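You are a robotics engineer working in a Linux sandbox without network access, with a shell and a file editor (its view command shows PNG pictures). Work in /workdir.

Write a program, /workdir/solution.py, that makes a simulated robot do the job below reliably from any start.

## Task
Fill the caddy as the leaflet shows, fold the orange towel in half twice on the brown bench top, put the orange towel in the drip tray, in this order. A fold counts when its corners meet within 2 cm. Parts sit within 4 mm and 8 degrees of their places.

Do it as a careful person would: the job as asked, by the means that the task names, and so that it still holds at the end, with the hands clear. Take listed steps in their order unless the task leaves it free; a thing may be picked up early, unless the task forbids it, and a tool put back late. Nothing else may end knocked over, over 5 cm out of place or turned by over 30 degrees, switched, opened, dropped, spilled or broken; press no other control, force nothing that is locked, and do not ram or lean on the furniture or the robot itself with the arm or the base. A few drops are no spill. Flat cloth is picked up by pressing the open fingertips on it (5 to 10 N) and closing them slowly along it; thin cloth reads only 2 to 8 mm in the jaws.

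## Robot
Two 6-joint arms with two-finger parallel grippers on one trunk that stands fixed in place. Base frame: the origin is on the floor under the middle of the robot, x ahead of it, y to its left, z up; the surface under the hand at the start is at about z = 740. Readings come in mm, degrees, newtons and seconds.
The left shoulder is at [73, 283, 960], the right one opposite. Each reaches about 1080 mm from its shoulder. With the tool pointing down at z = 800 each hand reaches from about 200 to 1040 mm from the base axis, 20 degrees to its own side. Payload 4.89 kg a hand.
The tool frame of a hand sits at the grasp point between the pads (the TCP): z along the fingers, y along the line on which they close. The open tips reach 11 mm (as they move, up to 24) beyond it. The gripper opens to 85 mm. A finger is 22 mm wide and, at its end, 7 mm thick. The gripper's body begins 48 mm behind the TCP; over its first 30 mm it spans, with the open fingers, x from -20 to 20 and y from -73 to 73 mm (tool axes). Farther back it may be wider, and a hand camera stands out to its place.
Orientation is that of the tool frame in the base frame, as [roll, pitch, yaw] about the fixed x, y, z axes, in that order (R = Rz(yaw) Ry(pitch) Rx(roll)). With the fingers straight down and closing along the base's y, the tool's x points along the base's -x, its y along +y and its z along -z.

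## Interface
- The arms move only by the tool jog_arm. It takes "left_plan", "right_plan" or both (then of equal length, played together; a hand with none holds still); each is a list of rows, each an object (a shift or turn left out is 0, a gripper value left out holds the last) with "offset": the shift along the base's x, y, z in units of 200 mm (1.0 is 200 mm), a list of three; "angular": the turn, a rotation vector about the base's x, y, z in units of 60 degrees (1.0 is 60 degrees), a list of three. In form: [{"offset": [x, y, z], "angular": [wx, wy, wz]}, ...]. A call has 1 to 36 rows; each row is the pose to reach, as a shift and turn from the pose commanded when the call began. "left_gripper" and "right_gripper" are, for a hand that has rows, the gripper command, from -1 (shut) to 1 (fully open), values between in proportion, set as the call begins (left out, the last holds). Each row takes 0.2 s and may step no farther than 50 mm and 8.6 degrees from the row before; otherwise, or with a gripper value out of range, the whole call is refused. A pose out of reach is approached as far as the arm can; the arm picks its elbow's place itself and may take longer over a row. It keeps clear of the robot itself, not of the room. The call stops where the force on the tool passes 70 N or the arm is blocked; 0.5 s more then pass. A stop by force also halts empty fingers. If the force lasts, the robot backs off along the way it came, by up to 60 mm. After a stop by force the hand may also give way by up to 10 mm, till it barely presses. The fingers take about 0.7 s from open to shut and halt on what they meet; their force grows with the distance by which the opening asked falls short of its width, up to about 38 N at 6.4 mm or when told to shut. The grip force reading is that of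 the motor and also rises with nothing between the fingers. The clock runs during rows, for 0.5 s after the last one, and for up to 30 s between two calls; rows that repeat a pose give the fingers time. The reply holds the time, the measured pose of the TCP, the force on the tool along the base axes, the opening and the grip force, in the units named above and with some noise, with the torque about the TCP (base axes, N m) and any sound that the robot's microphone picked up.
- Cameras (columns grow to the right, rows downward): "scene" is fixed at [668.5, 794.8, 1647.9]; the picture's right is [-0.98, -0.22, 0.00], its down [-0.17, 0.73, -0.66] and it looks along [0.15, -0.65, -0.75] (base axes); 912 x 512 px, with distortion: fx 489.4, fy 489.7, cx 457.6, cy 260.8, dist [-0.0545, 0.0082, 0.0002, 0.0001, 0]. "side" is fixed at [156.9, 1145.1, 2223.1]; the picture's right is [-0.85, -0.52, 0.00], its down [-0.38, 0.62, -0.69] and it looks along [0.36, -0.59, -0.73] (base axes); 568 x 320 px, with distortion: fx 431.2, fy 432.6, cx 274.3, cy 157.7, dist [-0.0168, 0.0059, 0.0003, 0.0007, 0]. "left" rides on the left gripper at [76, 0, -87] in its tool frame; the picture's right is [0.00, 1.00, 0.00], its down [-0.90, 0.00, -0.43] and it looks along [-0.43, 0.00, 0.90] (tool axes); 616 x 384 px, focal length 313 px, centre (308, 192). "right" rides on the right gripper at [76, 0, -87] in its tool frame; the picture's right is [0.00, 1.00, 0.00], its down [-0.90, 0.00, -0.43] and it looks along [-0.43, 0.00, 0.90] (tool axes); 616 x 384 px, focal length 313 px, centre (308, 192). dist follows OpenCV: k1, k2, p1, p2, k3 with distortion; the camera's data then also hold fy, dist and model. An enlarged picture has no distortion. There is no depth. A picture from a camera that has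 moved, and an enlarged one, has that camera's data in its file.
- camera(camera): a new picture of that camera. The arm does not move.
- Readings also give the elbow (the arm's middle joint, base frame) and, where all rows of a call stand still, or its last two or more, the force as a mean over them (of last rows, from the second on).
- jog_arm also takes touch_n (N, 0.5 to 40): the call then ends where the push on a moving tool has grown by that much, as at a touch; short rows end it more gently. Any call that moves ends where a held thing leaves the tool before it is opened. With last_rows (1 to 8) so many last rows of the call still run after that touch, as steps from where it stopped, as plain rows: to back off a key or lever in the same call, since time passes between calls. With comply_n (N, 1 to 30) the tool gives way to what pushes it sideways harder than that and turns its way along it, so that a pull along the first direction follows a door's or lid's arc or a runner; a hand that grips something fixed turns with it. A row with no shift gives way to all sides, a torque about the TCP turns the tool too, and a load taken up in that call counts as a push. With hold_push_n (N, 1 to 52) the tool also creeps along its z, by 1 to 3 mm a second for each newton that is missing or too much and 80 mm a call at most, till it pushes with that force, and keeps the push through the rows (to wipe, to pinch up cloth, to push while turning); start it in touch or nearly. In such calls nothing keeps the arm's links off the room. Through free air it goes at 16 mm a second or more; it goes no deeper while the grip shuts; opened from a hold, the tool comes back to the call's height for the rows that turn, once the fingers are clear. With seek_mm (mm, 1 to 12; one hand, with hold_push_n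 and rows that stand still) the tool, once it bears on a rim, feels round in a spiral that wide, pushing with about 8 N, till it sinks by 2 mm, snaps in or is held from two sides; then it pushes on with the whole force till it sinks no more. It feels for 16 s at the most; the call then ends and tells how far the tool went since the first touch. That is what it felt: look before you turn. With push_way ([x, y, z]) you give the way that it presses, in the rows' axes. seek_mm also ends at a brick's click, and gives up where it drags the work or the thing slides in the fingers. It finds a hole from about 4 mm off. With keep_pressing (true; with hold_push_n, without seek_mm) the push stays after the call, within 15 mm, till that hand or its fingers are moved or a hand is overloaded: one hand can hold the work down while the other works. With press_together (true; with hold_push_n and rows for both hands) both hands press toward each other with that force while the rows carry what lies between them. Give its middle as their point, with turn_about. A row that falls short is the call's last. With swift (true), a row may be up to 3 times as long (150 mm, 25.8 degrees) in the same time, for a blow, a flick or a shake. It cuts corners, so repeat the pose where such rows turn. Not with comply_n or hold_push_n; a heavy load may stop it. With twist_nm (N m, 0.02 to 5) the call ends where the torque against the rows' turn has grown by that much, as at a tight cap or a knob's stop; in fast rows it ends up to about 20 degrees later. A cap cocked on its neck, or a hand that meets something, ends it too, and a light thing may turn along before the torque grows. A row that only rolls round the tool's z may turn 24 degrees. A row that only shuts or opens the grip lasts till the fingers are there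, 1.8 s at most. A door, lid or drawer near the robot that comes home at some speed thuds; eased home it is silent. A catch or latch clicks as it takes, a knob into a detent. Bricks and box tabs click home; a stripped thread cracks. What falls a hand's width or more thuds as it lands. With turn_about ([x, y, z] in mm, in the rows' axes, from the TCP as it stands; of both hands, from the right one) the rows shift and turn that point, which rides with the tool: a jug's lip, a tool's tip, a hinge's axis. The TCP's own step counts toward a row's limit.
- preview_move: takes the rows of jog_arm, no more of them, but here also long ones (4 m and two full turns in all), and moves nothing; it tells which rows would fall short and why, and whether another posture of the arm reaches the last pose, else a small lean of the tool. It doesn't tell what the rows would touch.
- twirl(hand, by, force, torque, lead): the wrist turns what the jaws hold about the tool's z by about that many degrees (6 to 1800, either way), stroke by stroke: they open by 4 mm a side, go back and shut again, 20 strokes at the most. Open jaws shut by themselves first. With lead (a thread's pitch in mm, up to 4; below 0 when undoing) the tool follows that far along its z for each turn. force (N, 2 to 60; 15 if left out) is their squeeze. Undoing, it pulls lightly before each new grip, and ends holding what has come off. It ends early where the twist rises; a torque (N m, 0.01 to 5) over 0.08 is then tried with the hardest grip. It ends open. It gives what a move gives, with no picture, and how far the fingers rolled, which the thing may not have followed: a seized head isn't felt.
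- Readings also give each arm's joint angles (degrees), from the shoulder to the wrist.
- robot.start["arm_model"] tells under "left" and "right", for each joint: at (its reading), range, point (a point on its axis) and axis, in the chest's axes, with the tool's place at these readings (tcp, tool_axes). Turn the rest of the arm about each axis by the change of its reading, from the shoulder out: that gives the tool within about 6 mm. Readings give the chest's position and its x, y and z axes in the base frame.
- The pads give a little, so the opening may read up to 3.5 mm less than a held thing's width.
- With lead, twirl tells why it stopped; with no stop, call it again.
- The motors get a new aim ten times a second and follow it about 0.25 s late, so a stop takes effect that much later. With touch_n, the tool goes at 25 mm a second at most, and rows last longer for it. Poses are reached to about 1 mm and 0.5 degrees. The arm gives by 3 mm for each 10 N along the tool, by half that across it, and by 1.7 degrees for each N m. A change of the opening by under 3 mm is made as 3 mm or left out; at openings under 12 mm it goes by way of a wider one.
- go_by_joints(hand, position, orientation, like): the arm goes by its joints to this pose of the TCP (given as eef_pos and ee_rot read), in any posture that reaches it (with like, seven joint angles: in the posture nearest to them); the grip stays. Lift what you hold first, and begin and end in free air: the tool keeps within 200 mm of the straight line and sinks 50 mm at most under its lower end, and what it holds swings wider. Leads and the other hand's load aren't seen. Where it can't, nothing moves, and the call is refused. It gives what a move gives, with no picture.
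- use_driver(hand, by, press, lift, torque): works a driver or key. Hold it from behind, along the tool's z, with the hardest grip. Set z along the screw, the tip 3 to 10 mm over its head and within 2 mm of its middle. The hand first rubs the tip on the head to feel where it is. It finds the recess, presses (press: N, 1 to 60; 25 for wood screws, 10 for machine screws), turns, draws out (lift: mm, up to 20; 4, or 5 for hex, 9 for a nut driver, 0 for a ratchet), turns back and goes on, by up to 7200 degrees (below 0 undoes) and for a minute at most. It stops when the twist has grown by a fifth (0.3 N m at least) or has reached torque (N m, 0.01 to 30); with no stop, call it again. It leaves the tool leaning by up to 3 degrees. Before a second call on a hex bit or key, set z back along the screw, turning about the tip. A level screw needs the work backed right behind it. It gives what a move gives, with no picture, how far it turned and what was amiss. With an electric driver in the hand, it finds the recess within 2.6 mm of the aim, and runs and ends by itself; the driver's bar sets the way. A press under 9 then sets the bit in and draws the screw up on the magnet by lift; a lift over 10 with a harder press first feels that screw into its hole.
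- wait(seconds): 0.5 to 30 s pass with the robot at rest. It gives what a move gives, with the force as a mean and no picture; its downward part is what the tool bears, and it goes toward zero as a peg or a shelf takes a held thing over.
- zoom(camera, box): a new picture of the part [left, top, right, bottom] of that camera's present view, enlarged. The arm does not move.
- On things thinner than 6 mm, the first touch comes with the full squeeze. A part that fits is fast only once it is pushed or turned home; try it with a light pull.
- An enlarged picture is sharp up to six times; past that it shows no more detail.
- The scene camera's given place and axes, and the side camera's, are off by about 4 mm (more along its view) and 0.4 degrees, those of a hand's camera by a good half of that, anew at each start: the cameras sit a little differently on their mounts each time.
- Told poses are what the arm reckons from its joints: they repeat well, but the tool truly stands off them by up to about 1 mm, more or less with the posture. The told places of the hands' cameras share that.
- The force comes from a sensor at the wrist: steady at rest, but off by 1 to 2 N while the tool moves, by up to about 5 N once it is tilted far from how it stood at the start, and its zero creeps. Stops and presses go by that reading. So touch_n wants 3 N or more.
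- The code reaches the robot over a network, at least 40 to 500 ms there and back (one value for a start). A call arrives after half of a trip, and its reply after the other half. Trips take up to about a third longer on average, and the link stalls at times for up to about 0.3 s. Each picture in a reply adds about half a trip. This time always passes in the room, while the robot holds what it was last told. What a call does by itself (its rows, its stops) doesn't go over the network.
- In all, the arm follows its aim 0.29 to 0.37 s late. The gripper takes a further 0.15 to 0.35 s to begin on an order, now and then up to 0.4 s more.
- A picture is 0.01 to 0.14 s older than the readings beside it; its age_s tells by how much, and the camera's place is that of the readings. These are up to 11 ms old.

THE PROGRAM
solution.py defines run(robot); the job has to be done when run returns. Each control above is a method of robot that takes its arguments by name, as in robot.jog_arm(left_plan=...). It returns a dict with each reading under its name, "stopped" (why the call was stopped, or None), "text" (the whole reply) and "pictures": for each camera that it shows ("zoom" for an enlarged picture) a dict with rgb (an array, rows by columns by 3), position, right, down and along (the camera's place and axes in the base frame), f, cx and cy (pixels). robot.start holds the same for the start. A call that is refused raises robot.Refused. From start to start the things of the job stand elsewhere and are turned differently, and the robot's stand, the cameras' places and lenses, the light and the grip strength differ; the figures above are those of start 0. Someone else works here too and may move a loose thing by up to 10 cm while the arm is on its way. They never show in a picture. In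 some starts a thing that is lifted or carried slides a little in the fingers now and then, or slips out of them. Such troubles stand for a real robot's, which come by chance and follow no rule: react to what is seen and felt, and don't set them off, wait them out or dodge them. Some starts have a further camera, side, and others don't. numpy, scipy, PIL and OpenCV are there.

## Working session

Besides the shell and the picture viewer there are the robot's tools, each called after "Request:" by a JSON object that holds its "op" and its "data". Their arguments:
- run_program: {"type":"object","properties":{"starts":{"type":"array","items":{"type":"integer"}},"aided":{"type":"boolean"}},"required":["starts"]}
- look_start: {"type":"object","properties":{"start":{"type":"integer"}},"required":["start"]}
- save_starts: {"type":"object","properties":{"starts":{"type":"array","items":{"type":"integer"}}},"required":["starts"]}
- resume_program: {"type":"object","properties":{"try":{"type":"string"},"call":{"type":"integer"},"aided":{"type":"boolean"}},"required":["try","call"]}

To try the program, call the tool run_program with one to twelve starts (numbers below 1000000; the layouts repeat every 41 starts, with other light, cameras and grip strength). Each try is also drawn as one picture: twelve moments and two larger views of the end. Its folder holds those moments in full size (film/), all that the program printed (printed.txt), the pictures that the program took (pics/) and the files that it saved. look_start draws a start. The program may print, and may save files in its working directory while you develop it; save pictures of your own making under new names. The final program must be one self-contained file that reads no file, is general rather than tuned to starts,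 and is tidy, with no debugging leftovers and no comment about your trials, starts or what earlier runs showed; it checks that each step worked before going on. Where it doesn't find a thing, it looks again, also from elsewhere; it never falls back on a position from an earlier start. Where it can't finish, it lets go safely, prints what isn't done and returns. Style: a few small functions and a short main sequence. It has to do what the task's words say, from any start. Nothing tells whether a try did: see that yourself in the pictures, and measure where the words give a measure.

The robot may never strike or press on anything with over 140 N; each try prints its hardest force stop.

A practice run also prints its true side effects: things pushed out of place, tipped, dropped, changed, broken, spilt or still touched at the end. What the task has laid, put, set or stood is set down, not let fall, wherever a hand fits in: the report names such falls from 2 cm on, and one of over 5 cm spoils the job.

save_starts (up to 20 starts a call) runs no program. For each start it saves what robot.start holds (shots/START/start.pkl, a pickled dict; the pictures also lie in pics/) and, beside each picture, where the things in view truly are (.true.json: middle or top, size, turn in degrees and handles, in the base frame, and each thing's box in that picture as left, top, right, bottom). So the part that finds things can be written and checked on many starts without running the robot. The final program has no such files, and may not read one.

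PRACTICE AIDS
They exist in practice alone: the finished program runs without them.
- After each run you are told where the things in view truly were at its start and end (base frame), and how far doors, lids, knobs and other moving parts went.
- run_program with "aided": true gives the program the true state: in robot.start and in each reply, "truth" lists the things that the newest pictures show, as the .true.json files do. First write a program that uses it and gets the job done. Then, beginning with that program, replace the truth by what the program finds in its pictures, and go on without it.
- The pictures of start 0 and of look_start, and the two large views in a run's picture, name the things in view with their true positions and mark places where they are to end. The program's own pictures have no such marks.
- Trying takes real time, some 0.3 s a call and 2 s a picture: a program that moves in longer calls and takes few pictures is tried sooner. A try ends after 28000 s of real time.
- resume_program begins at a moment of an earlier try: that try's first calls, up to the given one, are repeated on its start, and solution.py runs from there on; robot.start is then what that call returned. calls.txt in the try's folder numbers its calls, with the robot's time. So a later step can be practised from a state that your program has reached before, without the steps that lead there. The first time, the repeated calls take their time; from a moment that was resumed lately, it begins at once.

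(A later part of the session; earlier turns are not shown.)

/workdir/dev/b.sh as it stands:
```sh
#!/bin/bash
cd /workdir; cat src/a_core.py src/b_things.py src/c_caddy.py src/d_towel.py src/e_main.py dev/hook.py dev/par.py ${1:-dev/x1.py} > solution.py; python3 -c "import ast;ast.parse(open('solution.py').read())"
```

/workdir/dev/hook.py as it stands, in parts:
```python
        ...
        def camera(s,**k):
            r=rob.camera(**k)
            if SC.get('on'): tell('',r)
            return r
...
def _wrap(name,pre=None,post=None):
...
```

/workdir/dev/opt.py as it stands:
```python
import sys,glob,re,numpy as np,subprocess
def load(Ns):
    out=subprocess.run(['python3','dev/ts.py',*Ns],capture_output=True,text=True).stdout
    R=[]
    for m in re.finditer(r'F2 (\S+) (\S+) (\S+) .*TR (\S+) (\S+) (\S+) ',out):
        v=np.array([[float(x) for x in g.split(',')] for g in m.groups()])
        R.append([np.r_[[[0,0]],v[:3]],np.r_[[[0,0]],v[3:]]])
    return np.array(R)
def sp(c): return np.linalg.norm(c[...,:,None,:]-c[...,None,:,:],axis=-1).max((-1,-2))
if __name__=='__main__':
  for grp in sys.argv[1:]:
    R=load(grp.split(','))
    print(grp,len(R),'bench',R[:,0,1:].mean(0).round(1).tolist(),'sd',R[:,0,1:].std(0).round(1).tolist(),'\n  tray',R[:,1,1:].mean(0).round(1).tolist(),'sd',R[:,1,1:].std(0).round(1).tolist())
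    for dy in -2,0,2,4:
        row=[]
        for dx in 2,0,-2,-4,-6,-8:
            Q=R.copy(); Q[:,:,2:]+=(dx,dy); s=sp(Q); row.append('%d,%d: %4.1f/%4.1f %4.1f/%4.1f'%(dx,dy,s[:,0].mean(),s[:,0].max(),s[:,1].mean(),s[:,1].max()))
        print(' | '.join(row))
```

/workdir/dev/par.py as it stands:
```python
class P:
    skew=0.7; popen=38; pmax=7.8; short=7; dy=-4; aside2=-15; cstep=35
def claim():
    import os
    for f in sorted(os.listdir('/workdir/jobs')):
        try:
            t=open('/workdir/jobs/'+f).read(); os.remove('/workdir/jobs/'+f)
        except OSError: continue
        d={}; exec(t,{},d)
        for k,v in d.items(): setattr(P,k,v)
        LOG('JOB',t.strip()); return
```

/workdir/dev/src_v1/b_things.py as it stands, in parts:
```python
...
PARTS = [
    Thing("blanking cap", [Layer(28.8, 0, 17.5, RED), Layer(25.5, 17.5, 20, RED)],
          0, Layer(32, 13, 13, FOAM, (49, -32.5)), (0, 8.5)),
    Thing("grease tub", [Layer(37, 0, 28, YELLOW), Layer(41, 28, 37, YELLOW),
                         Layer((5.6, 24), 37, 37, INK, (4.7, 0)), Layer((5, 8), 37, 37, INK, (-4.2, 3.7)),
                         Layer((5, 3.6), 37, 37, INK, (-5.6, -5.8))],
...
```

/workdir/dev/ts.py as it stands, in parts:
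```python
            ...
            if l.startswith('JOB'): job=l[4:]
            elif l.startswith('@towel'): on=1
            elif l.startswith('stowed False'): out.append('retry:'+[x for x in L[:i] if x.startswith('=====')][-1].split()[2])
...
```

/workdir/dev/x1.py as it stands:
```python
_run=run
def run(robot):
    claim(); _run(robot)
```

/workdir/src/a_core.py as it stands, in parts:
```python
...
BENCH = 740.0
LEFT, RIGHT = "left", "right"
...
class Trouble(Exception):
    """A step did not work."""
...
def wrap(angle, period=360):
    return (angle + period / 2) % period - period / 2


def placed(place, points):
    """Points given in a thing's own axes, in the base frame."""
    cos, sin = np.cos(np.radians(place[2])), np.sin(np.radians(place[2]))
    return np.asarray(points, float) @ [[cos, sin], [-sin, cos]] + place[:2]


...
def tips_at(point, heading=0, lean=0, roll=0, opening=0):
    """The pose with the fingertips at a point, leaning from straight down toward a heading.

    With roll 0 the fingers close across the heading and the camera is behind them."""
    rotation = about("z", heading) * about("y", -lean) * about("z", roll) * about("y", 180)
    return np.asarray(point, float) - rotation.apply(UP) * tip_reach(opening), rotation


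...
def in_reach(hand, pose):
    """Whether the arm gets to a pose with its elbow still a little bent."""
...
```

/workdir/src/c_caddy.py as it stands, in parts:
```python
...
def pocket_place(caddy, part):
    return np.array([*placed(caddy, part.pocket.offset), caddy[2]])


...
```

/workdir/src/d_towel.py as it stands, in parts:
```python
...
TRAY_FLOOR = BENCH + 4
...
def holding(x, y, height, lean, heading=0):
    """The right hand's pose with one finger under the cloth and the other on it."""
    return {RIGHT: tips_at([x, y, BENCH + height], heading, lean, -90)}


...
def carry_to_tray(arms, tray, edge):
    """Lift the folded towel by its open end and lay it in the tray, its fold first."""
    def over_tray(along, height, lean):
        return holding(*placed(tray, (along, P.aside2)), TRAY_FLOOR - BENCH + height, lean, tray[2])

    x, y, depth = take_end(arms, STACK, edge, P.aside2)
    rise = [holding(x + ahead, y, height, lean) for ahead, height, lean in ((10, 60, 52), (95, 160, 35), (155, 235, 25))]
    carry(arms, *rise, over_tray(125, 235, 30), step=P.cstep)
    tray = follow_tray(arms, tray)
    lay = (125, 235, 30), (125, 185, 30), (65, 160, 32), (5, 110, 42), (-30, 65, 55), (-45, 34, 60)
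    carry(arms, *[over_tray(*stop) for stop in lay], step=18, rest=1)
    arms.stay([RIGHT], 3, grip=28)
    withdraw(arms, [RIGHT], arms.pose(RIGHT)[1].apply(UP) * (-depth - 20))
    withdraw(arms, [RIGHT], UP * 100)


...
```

Request:
{"op": "run_program", "data": {"starts": [14,15,16,17,18,19,20,21,22,23], "aided": true}}

```text
start 14: the program ran to its end; ended at 195 s after 93 calls; force stops 0; side effects: none; picture: runs/094_start14/film.png
truly, at the start (base frame, mm): mains filter middle [890.0, 216.0, 767.0], turned -82.0 degrees; grease tub middle [844.0, 528.0, 759.0], turned -60.0 degrees; blanking cap middle [839.0, 258.0, 750.0], turned -81.0 degrees; door catch middle [953.0, 302.0, 754.0], turned -105.0 degrees; sealed bearing middle [858.0, 339.0, 747.0], turned -76.0 degrees; thermostat middle [952.0, 507.0, 755.0], turned -103.0 degrees; tape reel middle [953.0, 375.0, 748.0], turned -84.0 degrees; motor brush middle [866.0, 419.0, 754.0], turned -95.0 degrees; orange towel middle [805.0, -15.0, 744.0], its own corners [[671.0, -225.0, 743.0], [945.0, -224.0, 743.0], [953.0, 193.0, 743.0], [657.0, 195.0, 744.0]], 99% lying open; brown bench top top [960.0, 0.0, 740.0], turned -90.0 degrees; drip top [767.0, -426.0, 744.0], turned -96.0 degrees
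truly, at the end (base frame, mm): mains filter middle [890.0, 216.0, 767.0], turned -82.0 degrees; grease tub middle [844.0, 528.0, 759.0], turned -60.0 degrees; blanking cap middle [839.0, 258.0, 750.0], turned -81.0 degrees; door catch middle [953.0, 302.0, 754.0], turned -105.0 degrees; sealed bearing middle [858.0, 339.0, 747.0], turned -76.0 degrees; thermostat middle [952.0, 507.0, 755.0], turned -103.0 degrees; tape reel middle [953.0, 375.0, 748.0], turned -84.0 degrees; motor brush middle [866.0, 419.0, 754.0], turned -95.0 degrees; orange towel middle [795.0, -432.0, 756.0], its own corners [[688.0, -486.0, 747.0], [683.0, -482.0, 752.0], [683.0, -481.0, 759.0], [695.0, -490.0, 765.0]], 26% lying open; brown bench top top [960.0, 0.0, 740.0], turned -90.0 degrees; drip top [767.0, -426.0, 744.0], turned -96.0 degrees; drip tray middle [767.0, -426.0, 752.0], turned -96.0 degrees; spares caddy middle [710.0, 370.0, 748.0], turned -90.0 degrees
The caddy is filled and the folded towel lies in the tray.

start 15: the program ran to its end; ended at 215 s after 102 calls; force stops 0; side effects: none; picture: runs/094_start15/film.png
truly, at the start (base frame, mm): mains filter middle [941.0, 231.0, 767.0], turned -53.0 degrees; grease tub middle [838.0, 500.0, 759.0], turned -89.0 degrees; blanking cap middle [883.0, 237.0, 750.0], turned -111.0 degrees; door catch middle [966.0, 304.0, 754.0], turned -93.0 degrees; sealed bearing middle [848.0, 343.0, 747.0], turned -90.0 degrees; thermostat middle [905.0, 526.0, 755.0], turned -102.0 degrees; tape reel middle [938.0, 416.0, 748.0], turned -87.0 degrees; motor brush middle [900.0, 328.0, 754.0], turned -79.0 degrees; orange towel middle [805.0, -15.0, 744.0], its own corners [[671.0, -225.0, 743.0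], [944.0, -225.0, 743.0], [953.0, 192.0, 743.0], [657.0, 194.0, 744.0]], 99% lying open; brown bench top top [960.0, 0.0, 740.0], turned -90.0 degrees; drip top [814.0, -416.0, 744.0], turned -88.0 degrees; spares caddy middle [710.0, 370.0, 748.0], turned -90.0 degrees; drip tray middle [814.0, -416.0, 752.0], turned -88.0 degrees
truly, at the end (base frame, mm): mains filter middle [941.0, 231.0, 767.0], turned -53.0 degrees; grease tub middle [838.0, 500.0, 759.0], turned -89.0 degrees; blanking cap middle [883.0, 237.0, 750.0], turned -111.0 degrees; door catch middle [966.0, 304.0, 754.0], turned -93.0 degrees; sealed bearing middle [848.0, 343.0, 747.0], turned -90.0 degrees; thermostat middle [905.0, 526.0, 755.0], turned -102.0 degrees; tape reel middle [938.0, 416.0, 748.0], turned -87.0 degrees; motor brush middle [900.0, 328.0, 754.0], turned -79.0 degrees; orange towel middle [841.0, -419.0, 756.0], its own corners [[739.0, -490.0, 747.0], [741.0, -487.0, 753.0], [737.0, -487.0, 759.0], [755.0, -491.0, 766.0]], 26% lying open; brown bench top top [960.0, 0.0, 740.0], turned -90.0 degrees; drip top [814.0, -416.0, 744.0], turned -88.0 degrees; drip tray middle [814.0, -416.0, 752.0], turned -88.0 degrees; spares caddy middle [710.0, 370.0, 748.0], turned -90.0 degrees
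The caddy is filled and the folded towel lies in the tray.

start 16: the program ran to its end; ended at 220 s after 93 calls; force stops 0; side effects: none; picture: runs/094_start16/film.png
truly, at the start (base frame, mm): mains filter middle [899.0, 216.0, 767.0], turned -72.0 degrees; grease tub middle [847.0, 492.0, 759.0], turned -71.0 degrees; blanking cap middle [876.0, 280.0, 750.0], turned -80.0 degrees; door catch middle [1008.0, 267.0, 754.0], turned -76.0 degrees; sealed bearing middle [852.0, 347.0, 747.0], turned -70.0 degrees; thermostat middle [1008.0, 364.0, 755.0], turned -81.0 degrees; tape reel middle [916.0, 422.0, 748.0], turned -90.0 degrees; motor brush middle [952.0, 325.0, 754.0], turned -100.0 degrees; orange towel middle [805.0, -15.0, 744.0], its own corners [[671.0, -225.0, 743.0], [944.0, -225.0, 743.0], [953.0, 192.0, 743.0], [657.0, 194.0, 744.0]], 99% lying open; brown bench top top [960.0, 0.0, 740.0], turned -90.0 degrees; drip top [824.0, -403.0, 744.0], turned -107.0 degrees; spares caddy middle [710.0, 370.0, 748.0], turned -90.0 degrees
truly, at the end (base frame, mm): mains filter middle [899.0, 216.0, 767.0], turned -72.0 degrees; grease tub middle [847.0, 492.0, 759.0], turned -71.0 degrees; blanking cap middle [876.0, 280.0, 750.0], turned -80.0 degrees; door catch middle [1008.0, 267.0, 754.0], turned -76.0 degrees; sealed bearing middle [852.0, 347.0, 747.0], turned -70.0 degrees; thermostat middle [1008.0, 364.0, 755.0], turned -81.0 degrees; tape reel middle [916.0, 422.0, 748.0], turned -90.0 degrees; motor brush middle [952.0, 325.0, 754.0], turned -100.0 degrees; orange towel middle [846.0, -423.0, 757.0], its own corners [[731.0, -457.0, 747.0], [727.0, -452.0, 752.0], [727.0, -451.0, 759.0], [738.0, -464.0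, 765.0]], 26% lying open; brown bench top top [960.0, 0.0, 740.0], turned -90.0 degrees; drip top [824.0, -403.0, 744.0], turned -107.0 degrees; drip tray middle [824.0, -403.0, 752.0], turned -107.0 degrees; spares caddy middle [710.0, 370.0, 748.0], turned -90.0 degrees
The caddy is filled and the folded towel lies in the tray.

start 17: the program ran to its end; ended at 204 s after 99 calls; force stops 0; side effects: none; picture: runs/094_start17/film.png
truly, at the start (base frame, mm): mains filter middle [932.0, 265.0, 767.0], turned -84.0 degrees; grease tub middle [851.0, 493.0, 759.0], turned -88.0 degrees; blanking cap middle [912.0, 220.0, 750.0], turned -85.0 degrees; door catch middle [933.0, 329.0, 754.0], turned -82.0 degrees; sealed bearing middle [864.0, 337.0, 747.0], turned -74.0 degrees; thermostat middle [935.0, 511.0, 755.0], turned -74.0 degrees; tape reel middle [966.0, 438.0, 748.0], turned -88.0 degrees; motor brush middle [851.0, 422.0, 754.0], turned -77.0 degrees; orange towel middle [805.0, -15.0, 744.0], its own corners [[671.0, -225.0, 743.0], [944.0, -225.0, 743.0], [953.0, 192.0, 743.0], [657.0, 194.0, 744.0]], 99% lying open; brown bench top top [960.0, 0.0, 740.0], turned -90.0 degrees; drip top [878.0, -381.0, 744.0], turned -102.0 degrees; spares caddy middle [710.0, 370.0, 748.0], turned -90.0 degrees
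truly, at the end (base frame, mm): mains filter middle [932.0, 265.0, 767.0], turned -84.0 degrees; grease tub middle [851.0, 493.0, 759.0], turned -88.0 degrees; blanking cap middle [912.0, 220.0, 750.0], turned -85.0 degrees; door catch middle [933.0, 329.0, 754.0], turned -82.0 degrees; sealed bearing middle [864.0, 337.0, 747.0], turned -74.0 degrees; thermostat middle [935.0, 511.0, 755.0], turned -74.0 degrees; tape reel middle [966.0, 438.0, 748.0], turned -88.0 degrees; motor brush middle [851.0, 422.0, 754.0], turned -77.0 degrees; orange towel middle [902.0, -396.0, 756.0], its own corners [[789.0, -437.0, 747.0], [785.0, -433.0, 752.0], [785.0, -433.0, 759.0], [799.0, -445.0, 766.0]], 27% lying open; brown bench top top [960.0, 0.0, 740.0], turned -90.0 degrees; drip top [878.0, -381.0, 744.0], turned -102.0 degrees; spares caddy middle [710.0, 370.0, 748.0], turned -90.0 degrees; drip tray middle [878.0, -381.0, 752.0], turned -102.0 degrees
The caddy is filled and the folded towel lies in the tray.

start 18: the program ran to its end; ended at 205 s after 93 calls; force stops 0; side effects: none; picture: runs/094_start18/film.png
truly, at the start (base frame, mm): mains filter middle [909.0, 273.0, 767.0], turned -85.0 degrees; grease tub middle [831.0, 536.0, 759.0], turned -78.0 degrees; blanking cap middle [838.0, 269.0, 750.0], turned -85.0 degrees; door catch middle [948.0, 334.0, 754.0], turned -80.0 degrees; sealed bearing middle [860.0, 351.0, 747.0], turned -78.0 degrees; thermostat middle [935.0, 534.0, 755.0], turned -96.0 degrees; tape reel middle [922.0, 461.0, 748.0], turned -75.0 degrees; motor brush middle [821.0, 430.0, 754.0], turned -106.0 degrees; orange towel middle [805.0, -15.0, 744.0], its own corners [[671.0, -225.0, 743.0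], [944.0, -225.0, 743.0], [953.0, 192.0, 743.0], [657.0, 194.0, 744.0]], 99% lying open; brown bench top top [960.0, 0.0, 740.0], turned -90.0 degrees; drip top [883.0, -408.0, 744.0], turned -120.0 degrees; spares caddy middle [710.0, 370.0, 748.0], turned -90.0 degrees
truly, at the end (base frame, mm): mains filter middle [909.0, 273.0, 767.0], turned -85.0 degrees; grease tub middle [831.0, 536.0, 759.0], turned -78.0 degrees; blanking cap middle [838.0, 269.0, 750.0], turned -85.0 degrees; door catch middle [948.0, 334.0, 754.0], turned -80.0 degrees; sealed bearing middle [860.0, 351.0, 747.0], turned -78.0 degrees; thermostat middle [935.0, 534.0, 755.0], turned -96.0 degrees; tape reel middle [922.0, 461.0, 748.0], turned -75.0 degrees; motor brush middle [821.0, 430.0, 754.0], turned -106.0 degrees; orange towel middle [906.0, -422.0, 756.0], its own corners [[786.0, -429.0, 747.0], [785.0, -419.0, 753.0], [784.0, -421.0, 759.0], [789.0, -436.0, 765.0]], 26% lying open; brown bench top top [960.0, 0.0, 740.0], turned -90.0 degrees; drip top [883.0, -408.0, 744.0], turned -120.0 degrees; spares caddy middle [710.0, 370.0, 748.0], turned -90.0 degrees; drip tray middle [883.0, -408.0, 752.0], turned -120.0 degrees
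The caddy is filled and the folded towel lies in the tray.

start 19: the program ran to its end; ended at 212 s after 93 calls; force stops 0; side effects: none; picture: runs/094_start19/film.png
truly, at the start (base frame, mm): mains filter middle [904.0, 271.0, 767.0], turned -67.0 degrees; grease tub middle [849.0, 491.0, 759.0], turned -65.0 degrees; blanking cap middle [952.0, 268.0, 750.0], turned -100.0 degrees; door catch middle [922.0, 333.0, 754.0], turned -74.0 degrees; sealed bearing middle [850.0, 346.0, 747.0], turned -96.0 degrees; thermostat middle [943.0, 485.0, 755.0], turned -90.0 degrees; tape reel middle [939.0, 405.0, 748.0], turned -87.0 degrees; motor brush middle [839.0, 418.0, 754.0], turned -83.0 degrees; orange towel middle [805.0, -15.0, 744.0], its own corners [[671.0, -225.0, 743.0], [944.0, -225.0, 743.0], [953.0, 192.0, 743.0], [657.0, 194.0, 744.0]], 99% lying open; brown bench top top [960.0, 0.0, 740.0], turned -90.0 degrees; drip top [808.0, -418.0, 744.0], turned -73.0 degrees; spares caddy middle [710.0, 370.0, 748.0], turned -90.0 degrees
truly, at the end (base frame, mm): mains filter middle [904.0, 271.0, 767.0], turned -67.0 degrees; grease tub middle [849.0, 491.0, 759.0], turned -65.0 degrees; blanking cap middle [952.0, 268.0, 750.0], turned -100.0 degrees; door catch middle [922.0, 333.0, 754.0], turned -74.0 degrees; sealed bearing middle [850.0, 346.0, 747.0], turned -96.0 degrees; thermostat middle [943.0, 485.0, 755.0], turned -90.0 degrees; tape reel middle [939.0, 405.0, 748.0], turned -87.0 degrees; motor brush middle [839.0, 418.0, 754.0], turned -83.0 degrees; orange towel middle [837.0, -418.0, 756.0], its own corners [[760.0, -513.0, 747.0], [751.0, -505.0, 753.0], [751.0, -505.0, 759.0], [769.0, -512.0,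 766.0]], 27% lying open; brown bench top top [960.0, 0.0, 740.0], turned -90.0 degrees; drip top [808.0, -418.0, 744.0], turned -73.0 degrees; drip tray middle [808.0, -418.0, 752.0], turned -73.0 degrees; spares caddy middle [710.0, 370.0, 748.0], turned -90.0 degrees
The caddy is filled and the folded towel lies in the tray.

start 20: the program ran to its end; ended at 217 s after 93 calls; force stops 0; side effects: none; picture: runs/094_start20/film.png
truly, at the start (base frame, mm): mains filter middle [875.0, 220.0, 767.0], turned -44.0 degrees; grease tub middle [846.0, 518.0, 759.0], turned -74.0 degrees; blanking cap middle [885.0, 269.0, 750.0], turned -81.0 degrees; door catch middle [941.0, 275.0, 754.0], turned -72.0 degrees; sealed bearing middle [845.0, 333.0, 747.0], turned -87.0 degrees; thermostat middle [936.0, 504.0, 755.0], turned -74.0 degrees; tape reel middle [920.0, 414.0, 748.0], turned -90.0 degrees; motor brush middle [816.0, 400.0, 754.0], turned -90.0 degrees; orange towel middle [805.0, -15.0, 744.0], its own corners [[671.0, -225.0, 743.0], [945.0, -224.0, 743.0], [953.0, 193.0, 743.0], [657.0, 195.0, 744.0]], 99% lying open; brown bench top top [960.0, 0.0, 740.0], turned -90.0 degrees; drip top [838.0, -379.0, 744.0], turned -91.0 degrees; spares caddy middle [710.0, 370.0, 748.0], turned -90.0 degrees
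truly, at the end (base frame, mm): mains filter middle [875.0, 220.0, 767.0], turned -44.0 degrees; grease tub middle [846.0, 518.0, 759.0], turned -74.0 degrees; blanking cap middle [885.0, 269.0, 750.0], turned -81.0 degrees; door catch middle [941.0, 275.0, 754.0], turned -72.0 degrees; sealed bearing middle [845.0, 333.0, 747.0], turned -87.0 degrees; thermostat middle [936.0, 504.0, 755.0], turned -74.0 degrees; tape reel middle [920.0, 414.0, 748.0], turned -90.0 degrees; motor brush middle [816.0, 400.0, 754.0], turned -90.0 degrees; orange towel middle [862.0, -387.0, 755.0], its own corners [[758.0, -450.0, 747.0], [759.0, -451.0, 753.0], [756.0, -449.0, 759.0], [771.0, -456.0, 766.0]], 26% lying open; brown bench top top [960.0, 0.0, 740.0], turned -90.0 degrees; drip top [838.0, -379.0, 744.0], turned -91.0 degrees; drip tray middle [838.0, -379.0, 752.0], turned -91.0 degrees; spares caddy middle [710.0, 370.0, 748.0], turned -90.0 degrees
The caddy is filled and the folded towel lies in the tray.

start 21: the program ran to its end; ended at 222 s after 105 calls; force stops 0; side effects: none; picture: runs/094_start21/film.png
truly, at the start (base frame, mm): mains filter middle [919.0, 216.0, 767.0], turned -102.0 degrees; grease tub middle [863.0, 539.0, 759.0], turned -61.0 degrees; blanking cap middle [871.0, 221.0, 750.0], turned -71.0 degrees; door catch middle [978.0, 343.0, 754.0], turned -52.0 degrees; sealed bearing middle [834.0, 335.0, 747.0], turned -101.0 degrees; thermostat middle [1020.0, 512.0, 755.0], turned -104.0 degrees; tape reel middle [967.0, 425.0, 748.0], turned -90.0 degrees; motor brush middle [862.0, 428.0, 754.0], turned -62.0 degrees; orange towel middle [805.0, -15.0, 744.0], its own corners [[671.0, -225.0, 743.0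], [944.0, -225.0, 743.0], [953.0, 192.0, 743.0], [657.0, 194.0, 744.0]], 99% lying open; brown bench top top [960.0, 0.0, 740.0], turned -90.0 degrees; drip top [847.0, -397.0, 744.0], turned -98.0 degrees; spares caddy middle [710.0, 370.0, 748.0], turned -90.0 degrees
truly, at the end (base frame, mm): mains filter middle [919.0, 216.0, 767.0], turned -102.0 degrees; grease tub middle [863.0, 539.0, 759.0], turned -61.0 degrees; blanking cap middle [871.0, 221.0, 750.0], turned -71.0 degrees; door catch middle [978.0, 343.0, 754.0], turned -52.0 degrees; sealed bearing middle [834.0, 335.0, 747.0], turned -101.0 degrees; thermostat middle [1020.0, 512.0, 755.0], turned -104.0 degrees; tape reel middle [967.0, 425.0, 748.0], turned -90.0 degrees; motor brush middle [862.0, 428.0, 754.0], turned -62.0 degrees; orange towel middle [870.0, -406.0, 756.0], its own corners [[760.0, -459.0, 747.0], [757.0, -454.0, 753.0], [757.0, -451.0, 759.0], [767.0, -459.0, 765.0]], 26% lying open; brown bench top top [960.0, 0.0, 740.0], turned -90.0 degrees; drip top [847.0, -397.0, 744.0], turned -98.0 degrees; drip tray middle [847.0, -397.0, 752.0], turned -98.0 degrees; spares caddy middle [710.0, 370.0, 748.0], turned -90.0 degrees
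The caddy is filled and the folded towel lies in the tray.

start 22: the program ran to its end; ended at 219 s after 99 calls; force stops 0; side effects: none; picture: runs/094_start22/film.png
truly, at the start (base frame, mm): mains filter middle [979.0, 143.0, 767.0], turned -90.0 degrees; grease tub middle [839.0, 520.0, 759.0], turned -53.0 degrees; blanking cap middle [962.0, 228.0, 750.0], turned -89.0 degrees; door catch middle [958.0, 291.0, 754.0], turned -56.0 degrees; sealed bearing middle [870.0, 342.0, 747.0], turned -74.0 degrees; thermostat middle [966.0, 537.0, 755.0], turned -93.0 degrees; tape reel middle [927.0, 458.0, 748.0], turned -58.0 degrees; motor brush middle [947.0, 369.0, 754.0], turned -66.0 degrees; orange towel middle [805.0, -15.0, 744.0], its own corners [[671.0, -225.0, 743.0], [944.0, -225.0, 743.0], [953.0, 192.0, 743.0], [657.0, 194.0, 744.0]], 99% lying open; brown bench top top [960.0, 0.0, 740.0], turned -90.0 degrees; drip top [788.0, -433.0, 744.0], turned -107.0 degrees; spares caddy middle [710.0, 370.0, 748.0], turned -90.0 degrees
truly, at the end (base frame, mm): mains filter middle [979.0, 143.0, 767.0], turned -90.0 degrees; grease tub middle [839.0, 520.0, 759.0], turned -53.0 degrees; blanking cap middle [962.0, 228.0, 750.0], turned -89.0 degrees; door catch middle [958.0, 291.0, 754.0], turned -56.0 degrees; sealed bearing middle [870.0, 342.0, 747.0], turned -74.0 degrees; thermostat middle [966.0, 537.0, 755.0], turned -93.0 degrees; tape reel middle [927.0, 458.0, 748.0], turned -58.0 degrees; motor brush middle [947.0, 369.0, 754.0], turned -66.0 degrees; orange towel middle [815.0, -445.0, 756.0], its own corners [[701.0, -479.0, 747.0], [696.0, -473.0, 752.0], [696.0, -470.0, 758.0], [704.0, -480.0, 765.0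]], 26% lying open; brown bench top top [960.0, 0.0, 740.0], turned -90.0 degrees; drip top [788.0, -433.0, 744.0], turned -107.0 degrees; drip tray middle [788.0, -433.0, 752.0], turned -107.0 degrees; spares caddy middle [710.0, 370.0, 748.0], turned -90.0 degrees
The caddy is filled and the folded towel lies in the tray.

start 23: the program ran to its end; ended at 222 s after 99 calls; force stops 0; side effects: none; picture: runs/094_start23/film.png
truly, at the start (base frame, mm): mains filter middle [917.0, 239.0, 767.0], turned -43.0 degrees; grease tub middle [860.0, 520.0, 759.0], turned -83.0 degrees; blanking cap middle [850.0, 223.0, 750.0], turned -42.0 degrees; door catch middle [958.0, 332.0, 754.0], turned -74.0 degrees; sealed bearing middle [862.0, 358.0, 747.0], turned -90.0 degrees; thermostat middle [1009.0, 515.0, 755.0], turned -85.0 degrees; tape reel middle [965.0, 408.0, 748.0], turned -77.0 degrees; motor brush middle [824.0, 428.0, 754.0], turned -96.0 degrees; orange towel middle [805.0, -15.0, 744.0], its own corners [[671.0, -225.0, 743.0], [944.0, -225.0, 743.0], [953.0, 192.0, 743.0], [657.0, 194.0, 744.0]], 99% lying open; brown bench top top [960.0, 0.0, 740.0], turned -90.0 degrees; drip top [829.0, -430.0, 744.0], turned -104.0 degrees
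truly, at the end (base frame, mm): mains filter middle [917.0, 239.0, 767.0], turned -43.0 degrees; grease tub middle [860.0, 520.0, 759.0], turned -83.0 degrees; blanking cap middle [850.0, 223.0, 750.0], turned -42.0 degrees; door catch middle [958.0, 332.0, 754.0], turned -74.0 degrees; sealed bearing middle [862.0, 358.0, 747.0], turned -90.0 degrees; thermostat middle [1009.0, 515.0, 755.0], turned -85.0 degrees; tape reel middle [965.0, 408.0, 748.0], turned -77.0 degrees; motor brush middle [824.0, 428.0, 754.0], turned -96.0 degrees; orange towel middle [850.0, -448.0, 756.0], its own corners [[736.0, -488.0, 747.0], [732.0, -483.0, 752.0], [733.0, -480.0, 759.0], [744.0, -490.0, 766.0]], 26% lying open; brown bench top top [960.0, 0.0, 740.0], turned -90.0 degrees; drip top [829.0, -430.0, 744.0], turned -104.0 degrees; drip tray middle [829.0, -430.0, 752.0], turned -104.0 degrees; spares caddy middle [710.0, 370.0, 748.0], turned -90.0 degrees
The caddy is filled and the folded towel lies in the tray.
```

```bash
cd /workdir; python3 dev/ts.py
```

```text
094_start14  g4.4/4.4 F1 0,0 -3,-1 e g5.5 | F2 -2,3 -11,5 -7,1 (12) e e g9.9 | TR -5,4 -5,5 7,-3 (15) top780
094_start15  g3.3/4.1 F1 4,-9 3,-6 e g5.2 | F2 4,4 -12,4 1,2 (16) e e e g9.2 | TR 2,3 -2,3 16,-2 (18) top789
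094_start16  g4.3/4.9 F1 3,-3 -3,-3 e g5.9 | F2 0,2 -10,5 0,-2 (12) e e g10.5 | TR -5,4 -6,5 9,-5 (17) top786
094_start17  g4.4/4.4 F1 1,-1 -2,-1 e g5.5 | F2 -1,4 -11,6 0,-1 (13) e e g9.9 | TR -5,3 -5,3 11,-6 (18) top776
094_start18  g4.1/4.1 F1 1,0 -2,0 e g5.1 | F2 -4,6 -11,7 -9,2 (13) e e g8.9 | TR -6,8 -6,6 6,-5 (17) top779
094_start19  g4.0/4.4 F1 -1,-1 -2,-1 e g4.8 | F2 -2,9 -10,11 -5,2 (15) e e g9.2 | TR -6,10 -6,10 9,-2 (19) top780
094_start20  g4.8/4.5 F1 2,-6 -3,-5 e g5.3 | F2 1,-1 -10,3 -1,-4 (12) e e g10.1 | TR 1,-1 -2,1 13,-6 (17) top772
094_start21  g4.4/4.4 F1 0,0 -3,-1 e g5.2 | F2 -2,5 -10,11 -5,4 (15) e e g9.6 | TR -4,5 -4,7 7,1 (13) top777
094_start22  g4.5/4.5 F1 -1,0 -2,0 e g5.7 | F2 -3,5 -11,10 -8,2 (15) e e g10.5 | TR -7,4 -7,7 3,0 (13) top777
094_start23  g4.5/4.5 F1 -1,0 -2,0 e g5.9 | F2 -2,4 -11,8 -3,1 (14) e e g10.5 | TR -5,4 -5,7 8,0 (15) top778
```

```bash
cd /workdir; sed -i 's#dev/ts.py#dev/ts.py#' dev/opt.py; for d in runs/0{55,56,57,58,59,60,61,62,63,64,65,66,68,69,70,71,72,73,74}_*; do python3 - $d <<'E'
import sys,re,numpy as np
d=sys.argv[1]; L=open(d+'/log.txt').read().split('\n')
def C(l): return np.array([float(x) for x in re.findall(r'-?\d+',l[l.index('[['):l.index(']]')])]).reshape(4,3)
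job=[l for l in L if l.startswith('JOB')]; T=[l for l in L if 'TRUE' in l]
tr=[l for l in L if l.startswith('tray ')]
if not tr or 'TRUE tray' not in T[-1]: print(d[5:],job[0][4:150] if job else '','--'); sys.exit()
a=np.radians(float(tr[0].split(']')[0].split()[-1])); R=np.array([[np.cos(a),-np.sin(a)],[np.sin(a),np.cos(a)]])
i=[k for k,l in enumerate(L) if l.startswith('@fold2')][0]; b=C([l for l in L[i:] if 'TRUE' in l][0])[:,:2]; c=C(T[-1])[:,:2]@R
f=lambda c:'ap %d,%d d %d,%d bq %d,%d'%(*np.round(c[0]-c[1]),*np.round(c[2]-c[1]),*np.round(c[3]-c[2]))
print(d[5:],job[0][4:].replace("src=",'').replace('stage=','s')[:190] if job else '','\n      ',f(b),'->',f(c))
E
done
```

```text
055_start7 '054_start7';s3;lean2=60 
       ap 1,-3 d -6,6 bq 11,-7 -> ap 9,-4 d -1,3 bq 16,-8
056_start7 '054_start7';s3;lean2=50;x2=2 
       ap 1,-3 d -6,6 bq 11,-7 -> ap 9,-6 d 0,3 bq 14,-9
057_start7 '054_start7';s3;lean2=60;lay=((125,235,30),(125,185,30),(65,160,32),(5,110,48),(-30,70,62),(-45,44,66)) 
       ap 1,-3 d -6,6 bq 11,-7 -> ap 7,-5 d -1,2 bq 14,-7
058_start7 '054_start7';s3;lean2=60;lay=((125,235,5),(125,185,5),(65,160,15),(5,110,35),(-30,65,55),(-45,34,60)) 
       ap 1,-3 d -6,6 bq 11,-7 -> ap 5,-4 d 3,3 bq 12,-8
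059_start7 '054_start7';s3;aside2=-30 
       ap 1,-3 d -6,6 bq 11,-7 -> ap 5,-6 d 0,2 bq 19,-8
060_start7 '054_start7';s3;aside2=-45 
       ap 1,-3 d -6,6 bq 11,-7 -> ap 0,-5 d -3,2 bq 17,-9
061_start4 '054_start4';s3;aside2=-30 
       ap 3,-9 d 0,5 bq 3,-6 -> ap 6,-13 d 8,4 bq 11,-11
062_start4 '054_start4';s3;aside2=-45 
       ap 3,-9 d 0,5 bq 3,-6 -> ap 2,-11 d 5,2 bq 13,-12
063_start7 '054_start7';s3;lay=((125,235,30),(125,185,30),(65,160,45),(5,115,62),(-30,80,72),(-45,58,74)) 
       ap 1,-3 d -6,6 bq 11,-7 -> ap 6,-5 d 1,0 bq 16,-6
064_start7 '054_start7';s3;aside2=8 
       ap 1,-3 d -6,6 bq 11,-7 -> ap 2,-3 d 0,-1 bq 16,-6
065_start4 '054_start4';s3;lay=((125,235,30),(125,185,30),(65,160,45),(5,115,62),(-30,80,72),(-45,58,74)) 
       ap 3,-9 d 0,5 bq 3,-6 -> ap 10,-18 d 3,3 bq 14,-9
066_start4 '054_start4';s3;aside2=8 
       ap 3,-9 d 0,5 bq 3,-6 -> ap 6,-11 d 4,0 bq 12,-8
068_start4 '067_start4';s3;flip=1 
       ap 1,-6 d -3,1 bq 8,-6 -> ap 9,9 d -16,6 bq 2,4
069_start9 '067_start9';s3;flip=1 
       ap 3,-10 d -1,-2 bq 6,-6 -> ap 11,15 d -15,10 bq 2,5
070_start7 '067_start7';s3;flip=1 
       ap 1,-3 d -3,3 bq 10,-6 -> ap 14,7 d -10,1 bq 7,5
071_start4 '067_start4';s2;flip=1;aside2=0 
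       ap -10,-20 d 0,-1 bq 1,-2 -> ap -14,-21 d 16,0 bq -4,-1
072_start9 '067_start9';s2;flip=1;aside2=0 
       ap -4,-8 d -1,7 bq -3,-3 -> ap -7,-13 d 10,8 bq -13,-6
073_start7 '067_start7';s2;flip=1;aside2=0 
       ap -8,-17 d -1,-2 bq 0,-1 -> ap -12,-20 d 15,0 bq -3,-2Traceback (most recent call last):
  File "<stdin>", line 8, in <module>
IndexError: list index out of range
```

```bash
cd /workdir; cat dev/clog.py | head -30; python3 - <<'E'
import json,glob
f=sorted(glob.glob('/workdir/shots/3/pics/*scene*.true.json'))[0]
for t in json.load(open(f))[:14] if isinstance(json.load(open(f)),list) else json.load(open(f))['things']: print({k:v for k,v in t.items() if k not in('box',)}) if t['name'] in ('grease tub','spares caddy','door catch','drip') else print(t['name'])
E
```

```text
import sys,glob,re
for run in sys.argv[1:]:
    line='## '+run
    for l in open(f'/workdir/{run}/log.txt'):
        w=l.replace('[',' ').replace(']',' ').split()
        if w[0]=='=====': line+='\n '+w[-1][:4]
        elif w[0]=='survey': line+=' s'+(w[1].split(':')[1][1:] if len(w)>1 else '-')
        elif w[0]=='close': line+=' c'+w[-1].lstrip('0')
        elif w[0]=='grasp': line+=f' g({float(w[2]):.0f},{w[3]})'
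        elif w[0]=='pocket': line+=' pNone' if w[1]=='None' else ''
        elif w[0]=='gripped': line+=f' w{float(w[1])-float(w[2]):.0f}'
        elif w[0]=='route': line+=f' r{w[1]}^{float(w[2]):.0f}'
        elif w[0]=='insert': line+=f' i{float(w[5]):.0f}'
        elif w[0]=='seat': line+=' @'+','.join(f'{round(float(x))}' for x in w[1:])
        elif w[0]=='scan':
            if float(w[-1])>.4: line+=' scan'+w[-1]
        elif w[0]=='calibrate': line+=' cal '+w[1]+' '+w[-1]
        elif w[0]=='TOWEL': break
        else: line+=' {'+l.strip()[:90]+'}'
    L=line.split('\n'); print(L[0])
    for i,x in enumerate(L[1:]):
        if x.count(' i')!=1 or '{' in x or '@99' in x or 'None' in x or x.count(' s')>1 or '-v' in sys.argv[0] or len(L)!=9: print(x)
mains filter
{'name': 'grease tub', 'centre': [875.0, 498.0, 759.0], 'size': [41.0, 41.0, 37.0], 'yaw': -72.0, 'tilt': 0, 'foot_top_z': [740.0, 777.0]}
blanking cap
{'name': 'door catch', 'centre': [935.0, 240.0, 754.0], 'size': [50.0, 26.0, 28.0], 'yaw': -97.0, 'tilt': 0, 'foot_top_z': [740.0, 768.0]}
sealed bearing
thermostat
tape reel
motor brush
orange towel
brown bench top
{'name': 'drip', 'top': [890.0, -392.0, 744.0], 'size': [224.0, 284.0], 'yaw': -112.0}
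{'name': 'spares caddy', 'centre': [710.0, 370.0, 748.0], 'size': [270.0, 160.0, 16.0], 'yaw': -90.0, 'tilt': 0, 'foot_top_z': [740.0, 756.0]}
drip tray
```

```bash
cd /workdir; python3 - <<'E'
s=open('src/d_towel.py').read()
s=s.replace('''    def over_tray(along, height, lean):
        return holding(*placed(tray, (along, P.aside2)), TRAY_FLOOR - BENCH + height, lean, tray[2])
''','''    def over_tray(along, height, least_lean):
        for lean in range(least_lean, 61, 3):
            station = holding(*placed(tray, (along, P.aside2)), TRAY_FLOOR - BENCH + height, lean, tray[2])
            if in_reach(RIGHT, station[RIGHT]):
                return station
        raise Trouble("the drip tray is out of reach")
''')
s=s.replace("((10, 60, 52), (95, 160, 35), (155, 235, 25))]","P.rise]").replace("over_tray(125, 235, 30), step","over_tray(*P.lay[0]), step")
s=s.replace("    lay = (125, 235, 30), (125, 185, 30), (65, 160, 32), (5, 110, 42), (-30, 65, 55), (-45, 34, 60)\n","    lay = P.lay\n")
open('src/d_towel.py','w').write(s)
s=open('dev/par.py').read()
s=s.replace("cstep=35\n","cstep=35\n    rise=((10,60,52),(95,160,35),(155,235,25)); lay=((125,235,30),(125,185,30),(65,160,32),(5,110,42),(-30,65,55),(-45,34,60))\n")
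open('dev/par.py','w').write(s)
E
cat >> dev/hook.py <<'E'
def _seats(r,arms):
    if 'truth' not in arms.robot.start: return ['filled',r]
    T={t['name']:t for t in arms.robot.camera(camera=LEFT)['truth']}; c=T['spares caddy']; c=np.array([*c['centre'][:2],c['yaw']+90]); out=['seats caddy',c]
    for p in PARTS:
        t=T.get(p.name)
        out.append(p.name[-4:]+':'+('?' if not t else '%.1f,%.0f,%d%s'%(np.hypot(*(t['centre'][:2]-pocket_place(c,p)[:2])),wrap(t['yaw']+90-c[2],p.period) if p.period else 0,t['foot_top_z'][0]-750,'T%d'%t['tilt'] if t['tilt'] else '')))
    return out
_wrap('fill_caddy',post=_seats)
E
sed -i "s/elif l.startswith('@towel'): on=1/elif l.startswith('@towel'): on=1\n            elif l.startswith('seats'): out.append(l[12:]+'\\\\n   ')/" dev/ts.py
python3 - <<'E'
exec(open('/workdir/src/a_core.py').read())
for tray in (767,-426,-6),(836,-435,8),(890,-401,26),(883,-408,-30),(898,-369,0):
    print(tray,[next(l for l in range(0,61,1) if in_reach(RIGHT,tips_at([*placed(tray,(a,-15)),744+z],tray[2],l,-90))) for a,z in ((125,235),(125,185),(65,160),(5,110))])
E
dev/b.sh dev/x1.py; LOW="rise=((10,60,50),(95,160,25),(155,235,5));lay=((125,235,5),(125,185,5),(65,160,15),(5,110,35),(-30,65,55),(-45,34,60))"; dev/q.sh "$LOW" "$LOW" "$LOW" "$LOW" "$LOW" "$LOW" "$LOW" "$LOW" "$LOW" "$LOW"
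```

```text
(767, -426, -6) [0, 0, 0, 0]
(836, -435, 8) [7, 4, 0, 0]
(890, -401, 26) [18, 15, 2, 0]
(883, -408, -30) [13, 10, 0, 0]
(898, -369, 0) [20, 17, 3, 0]
```

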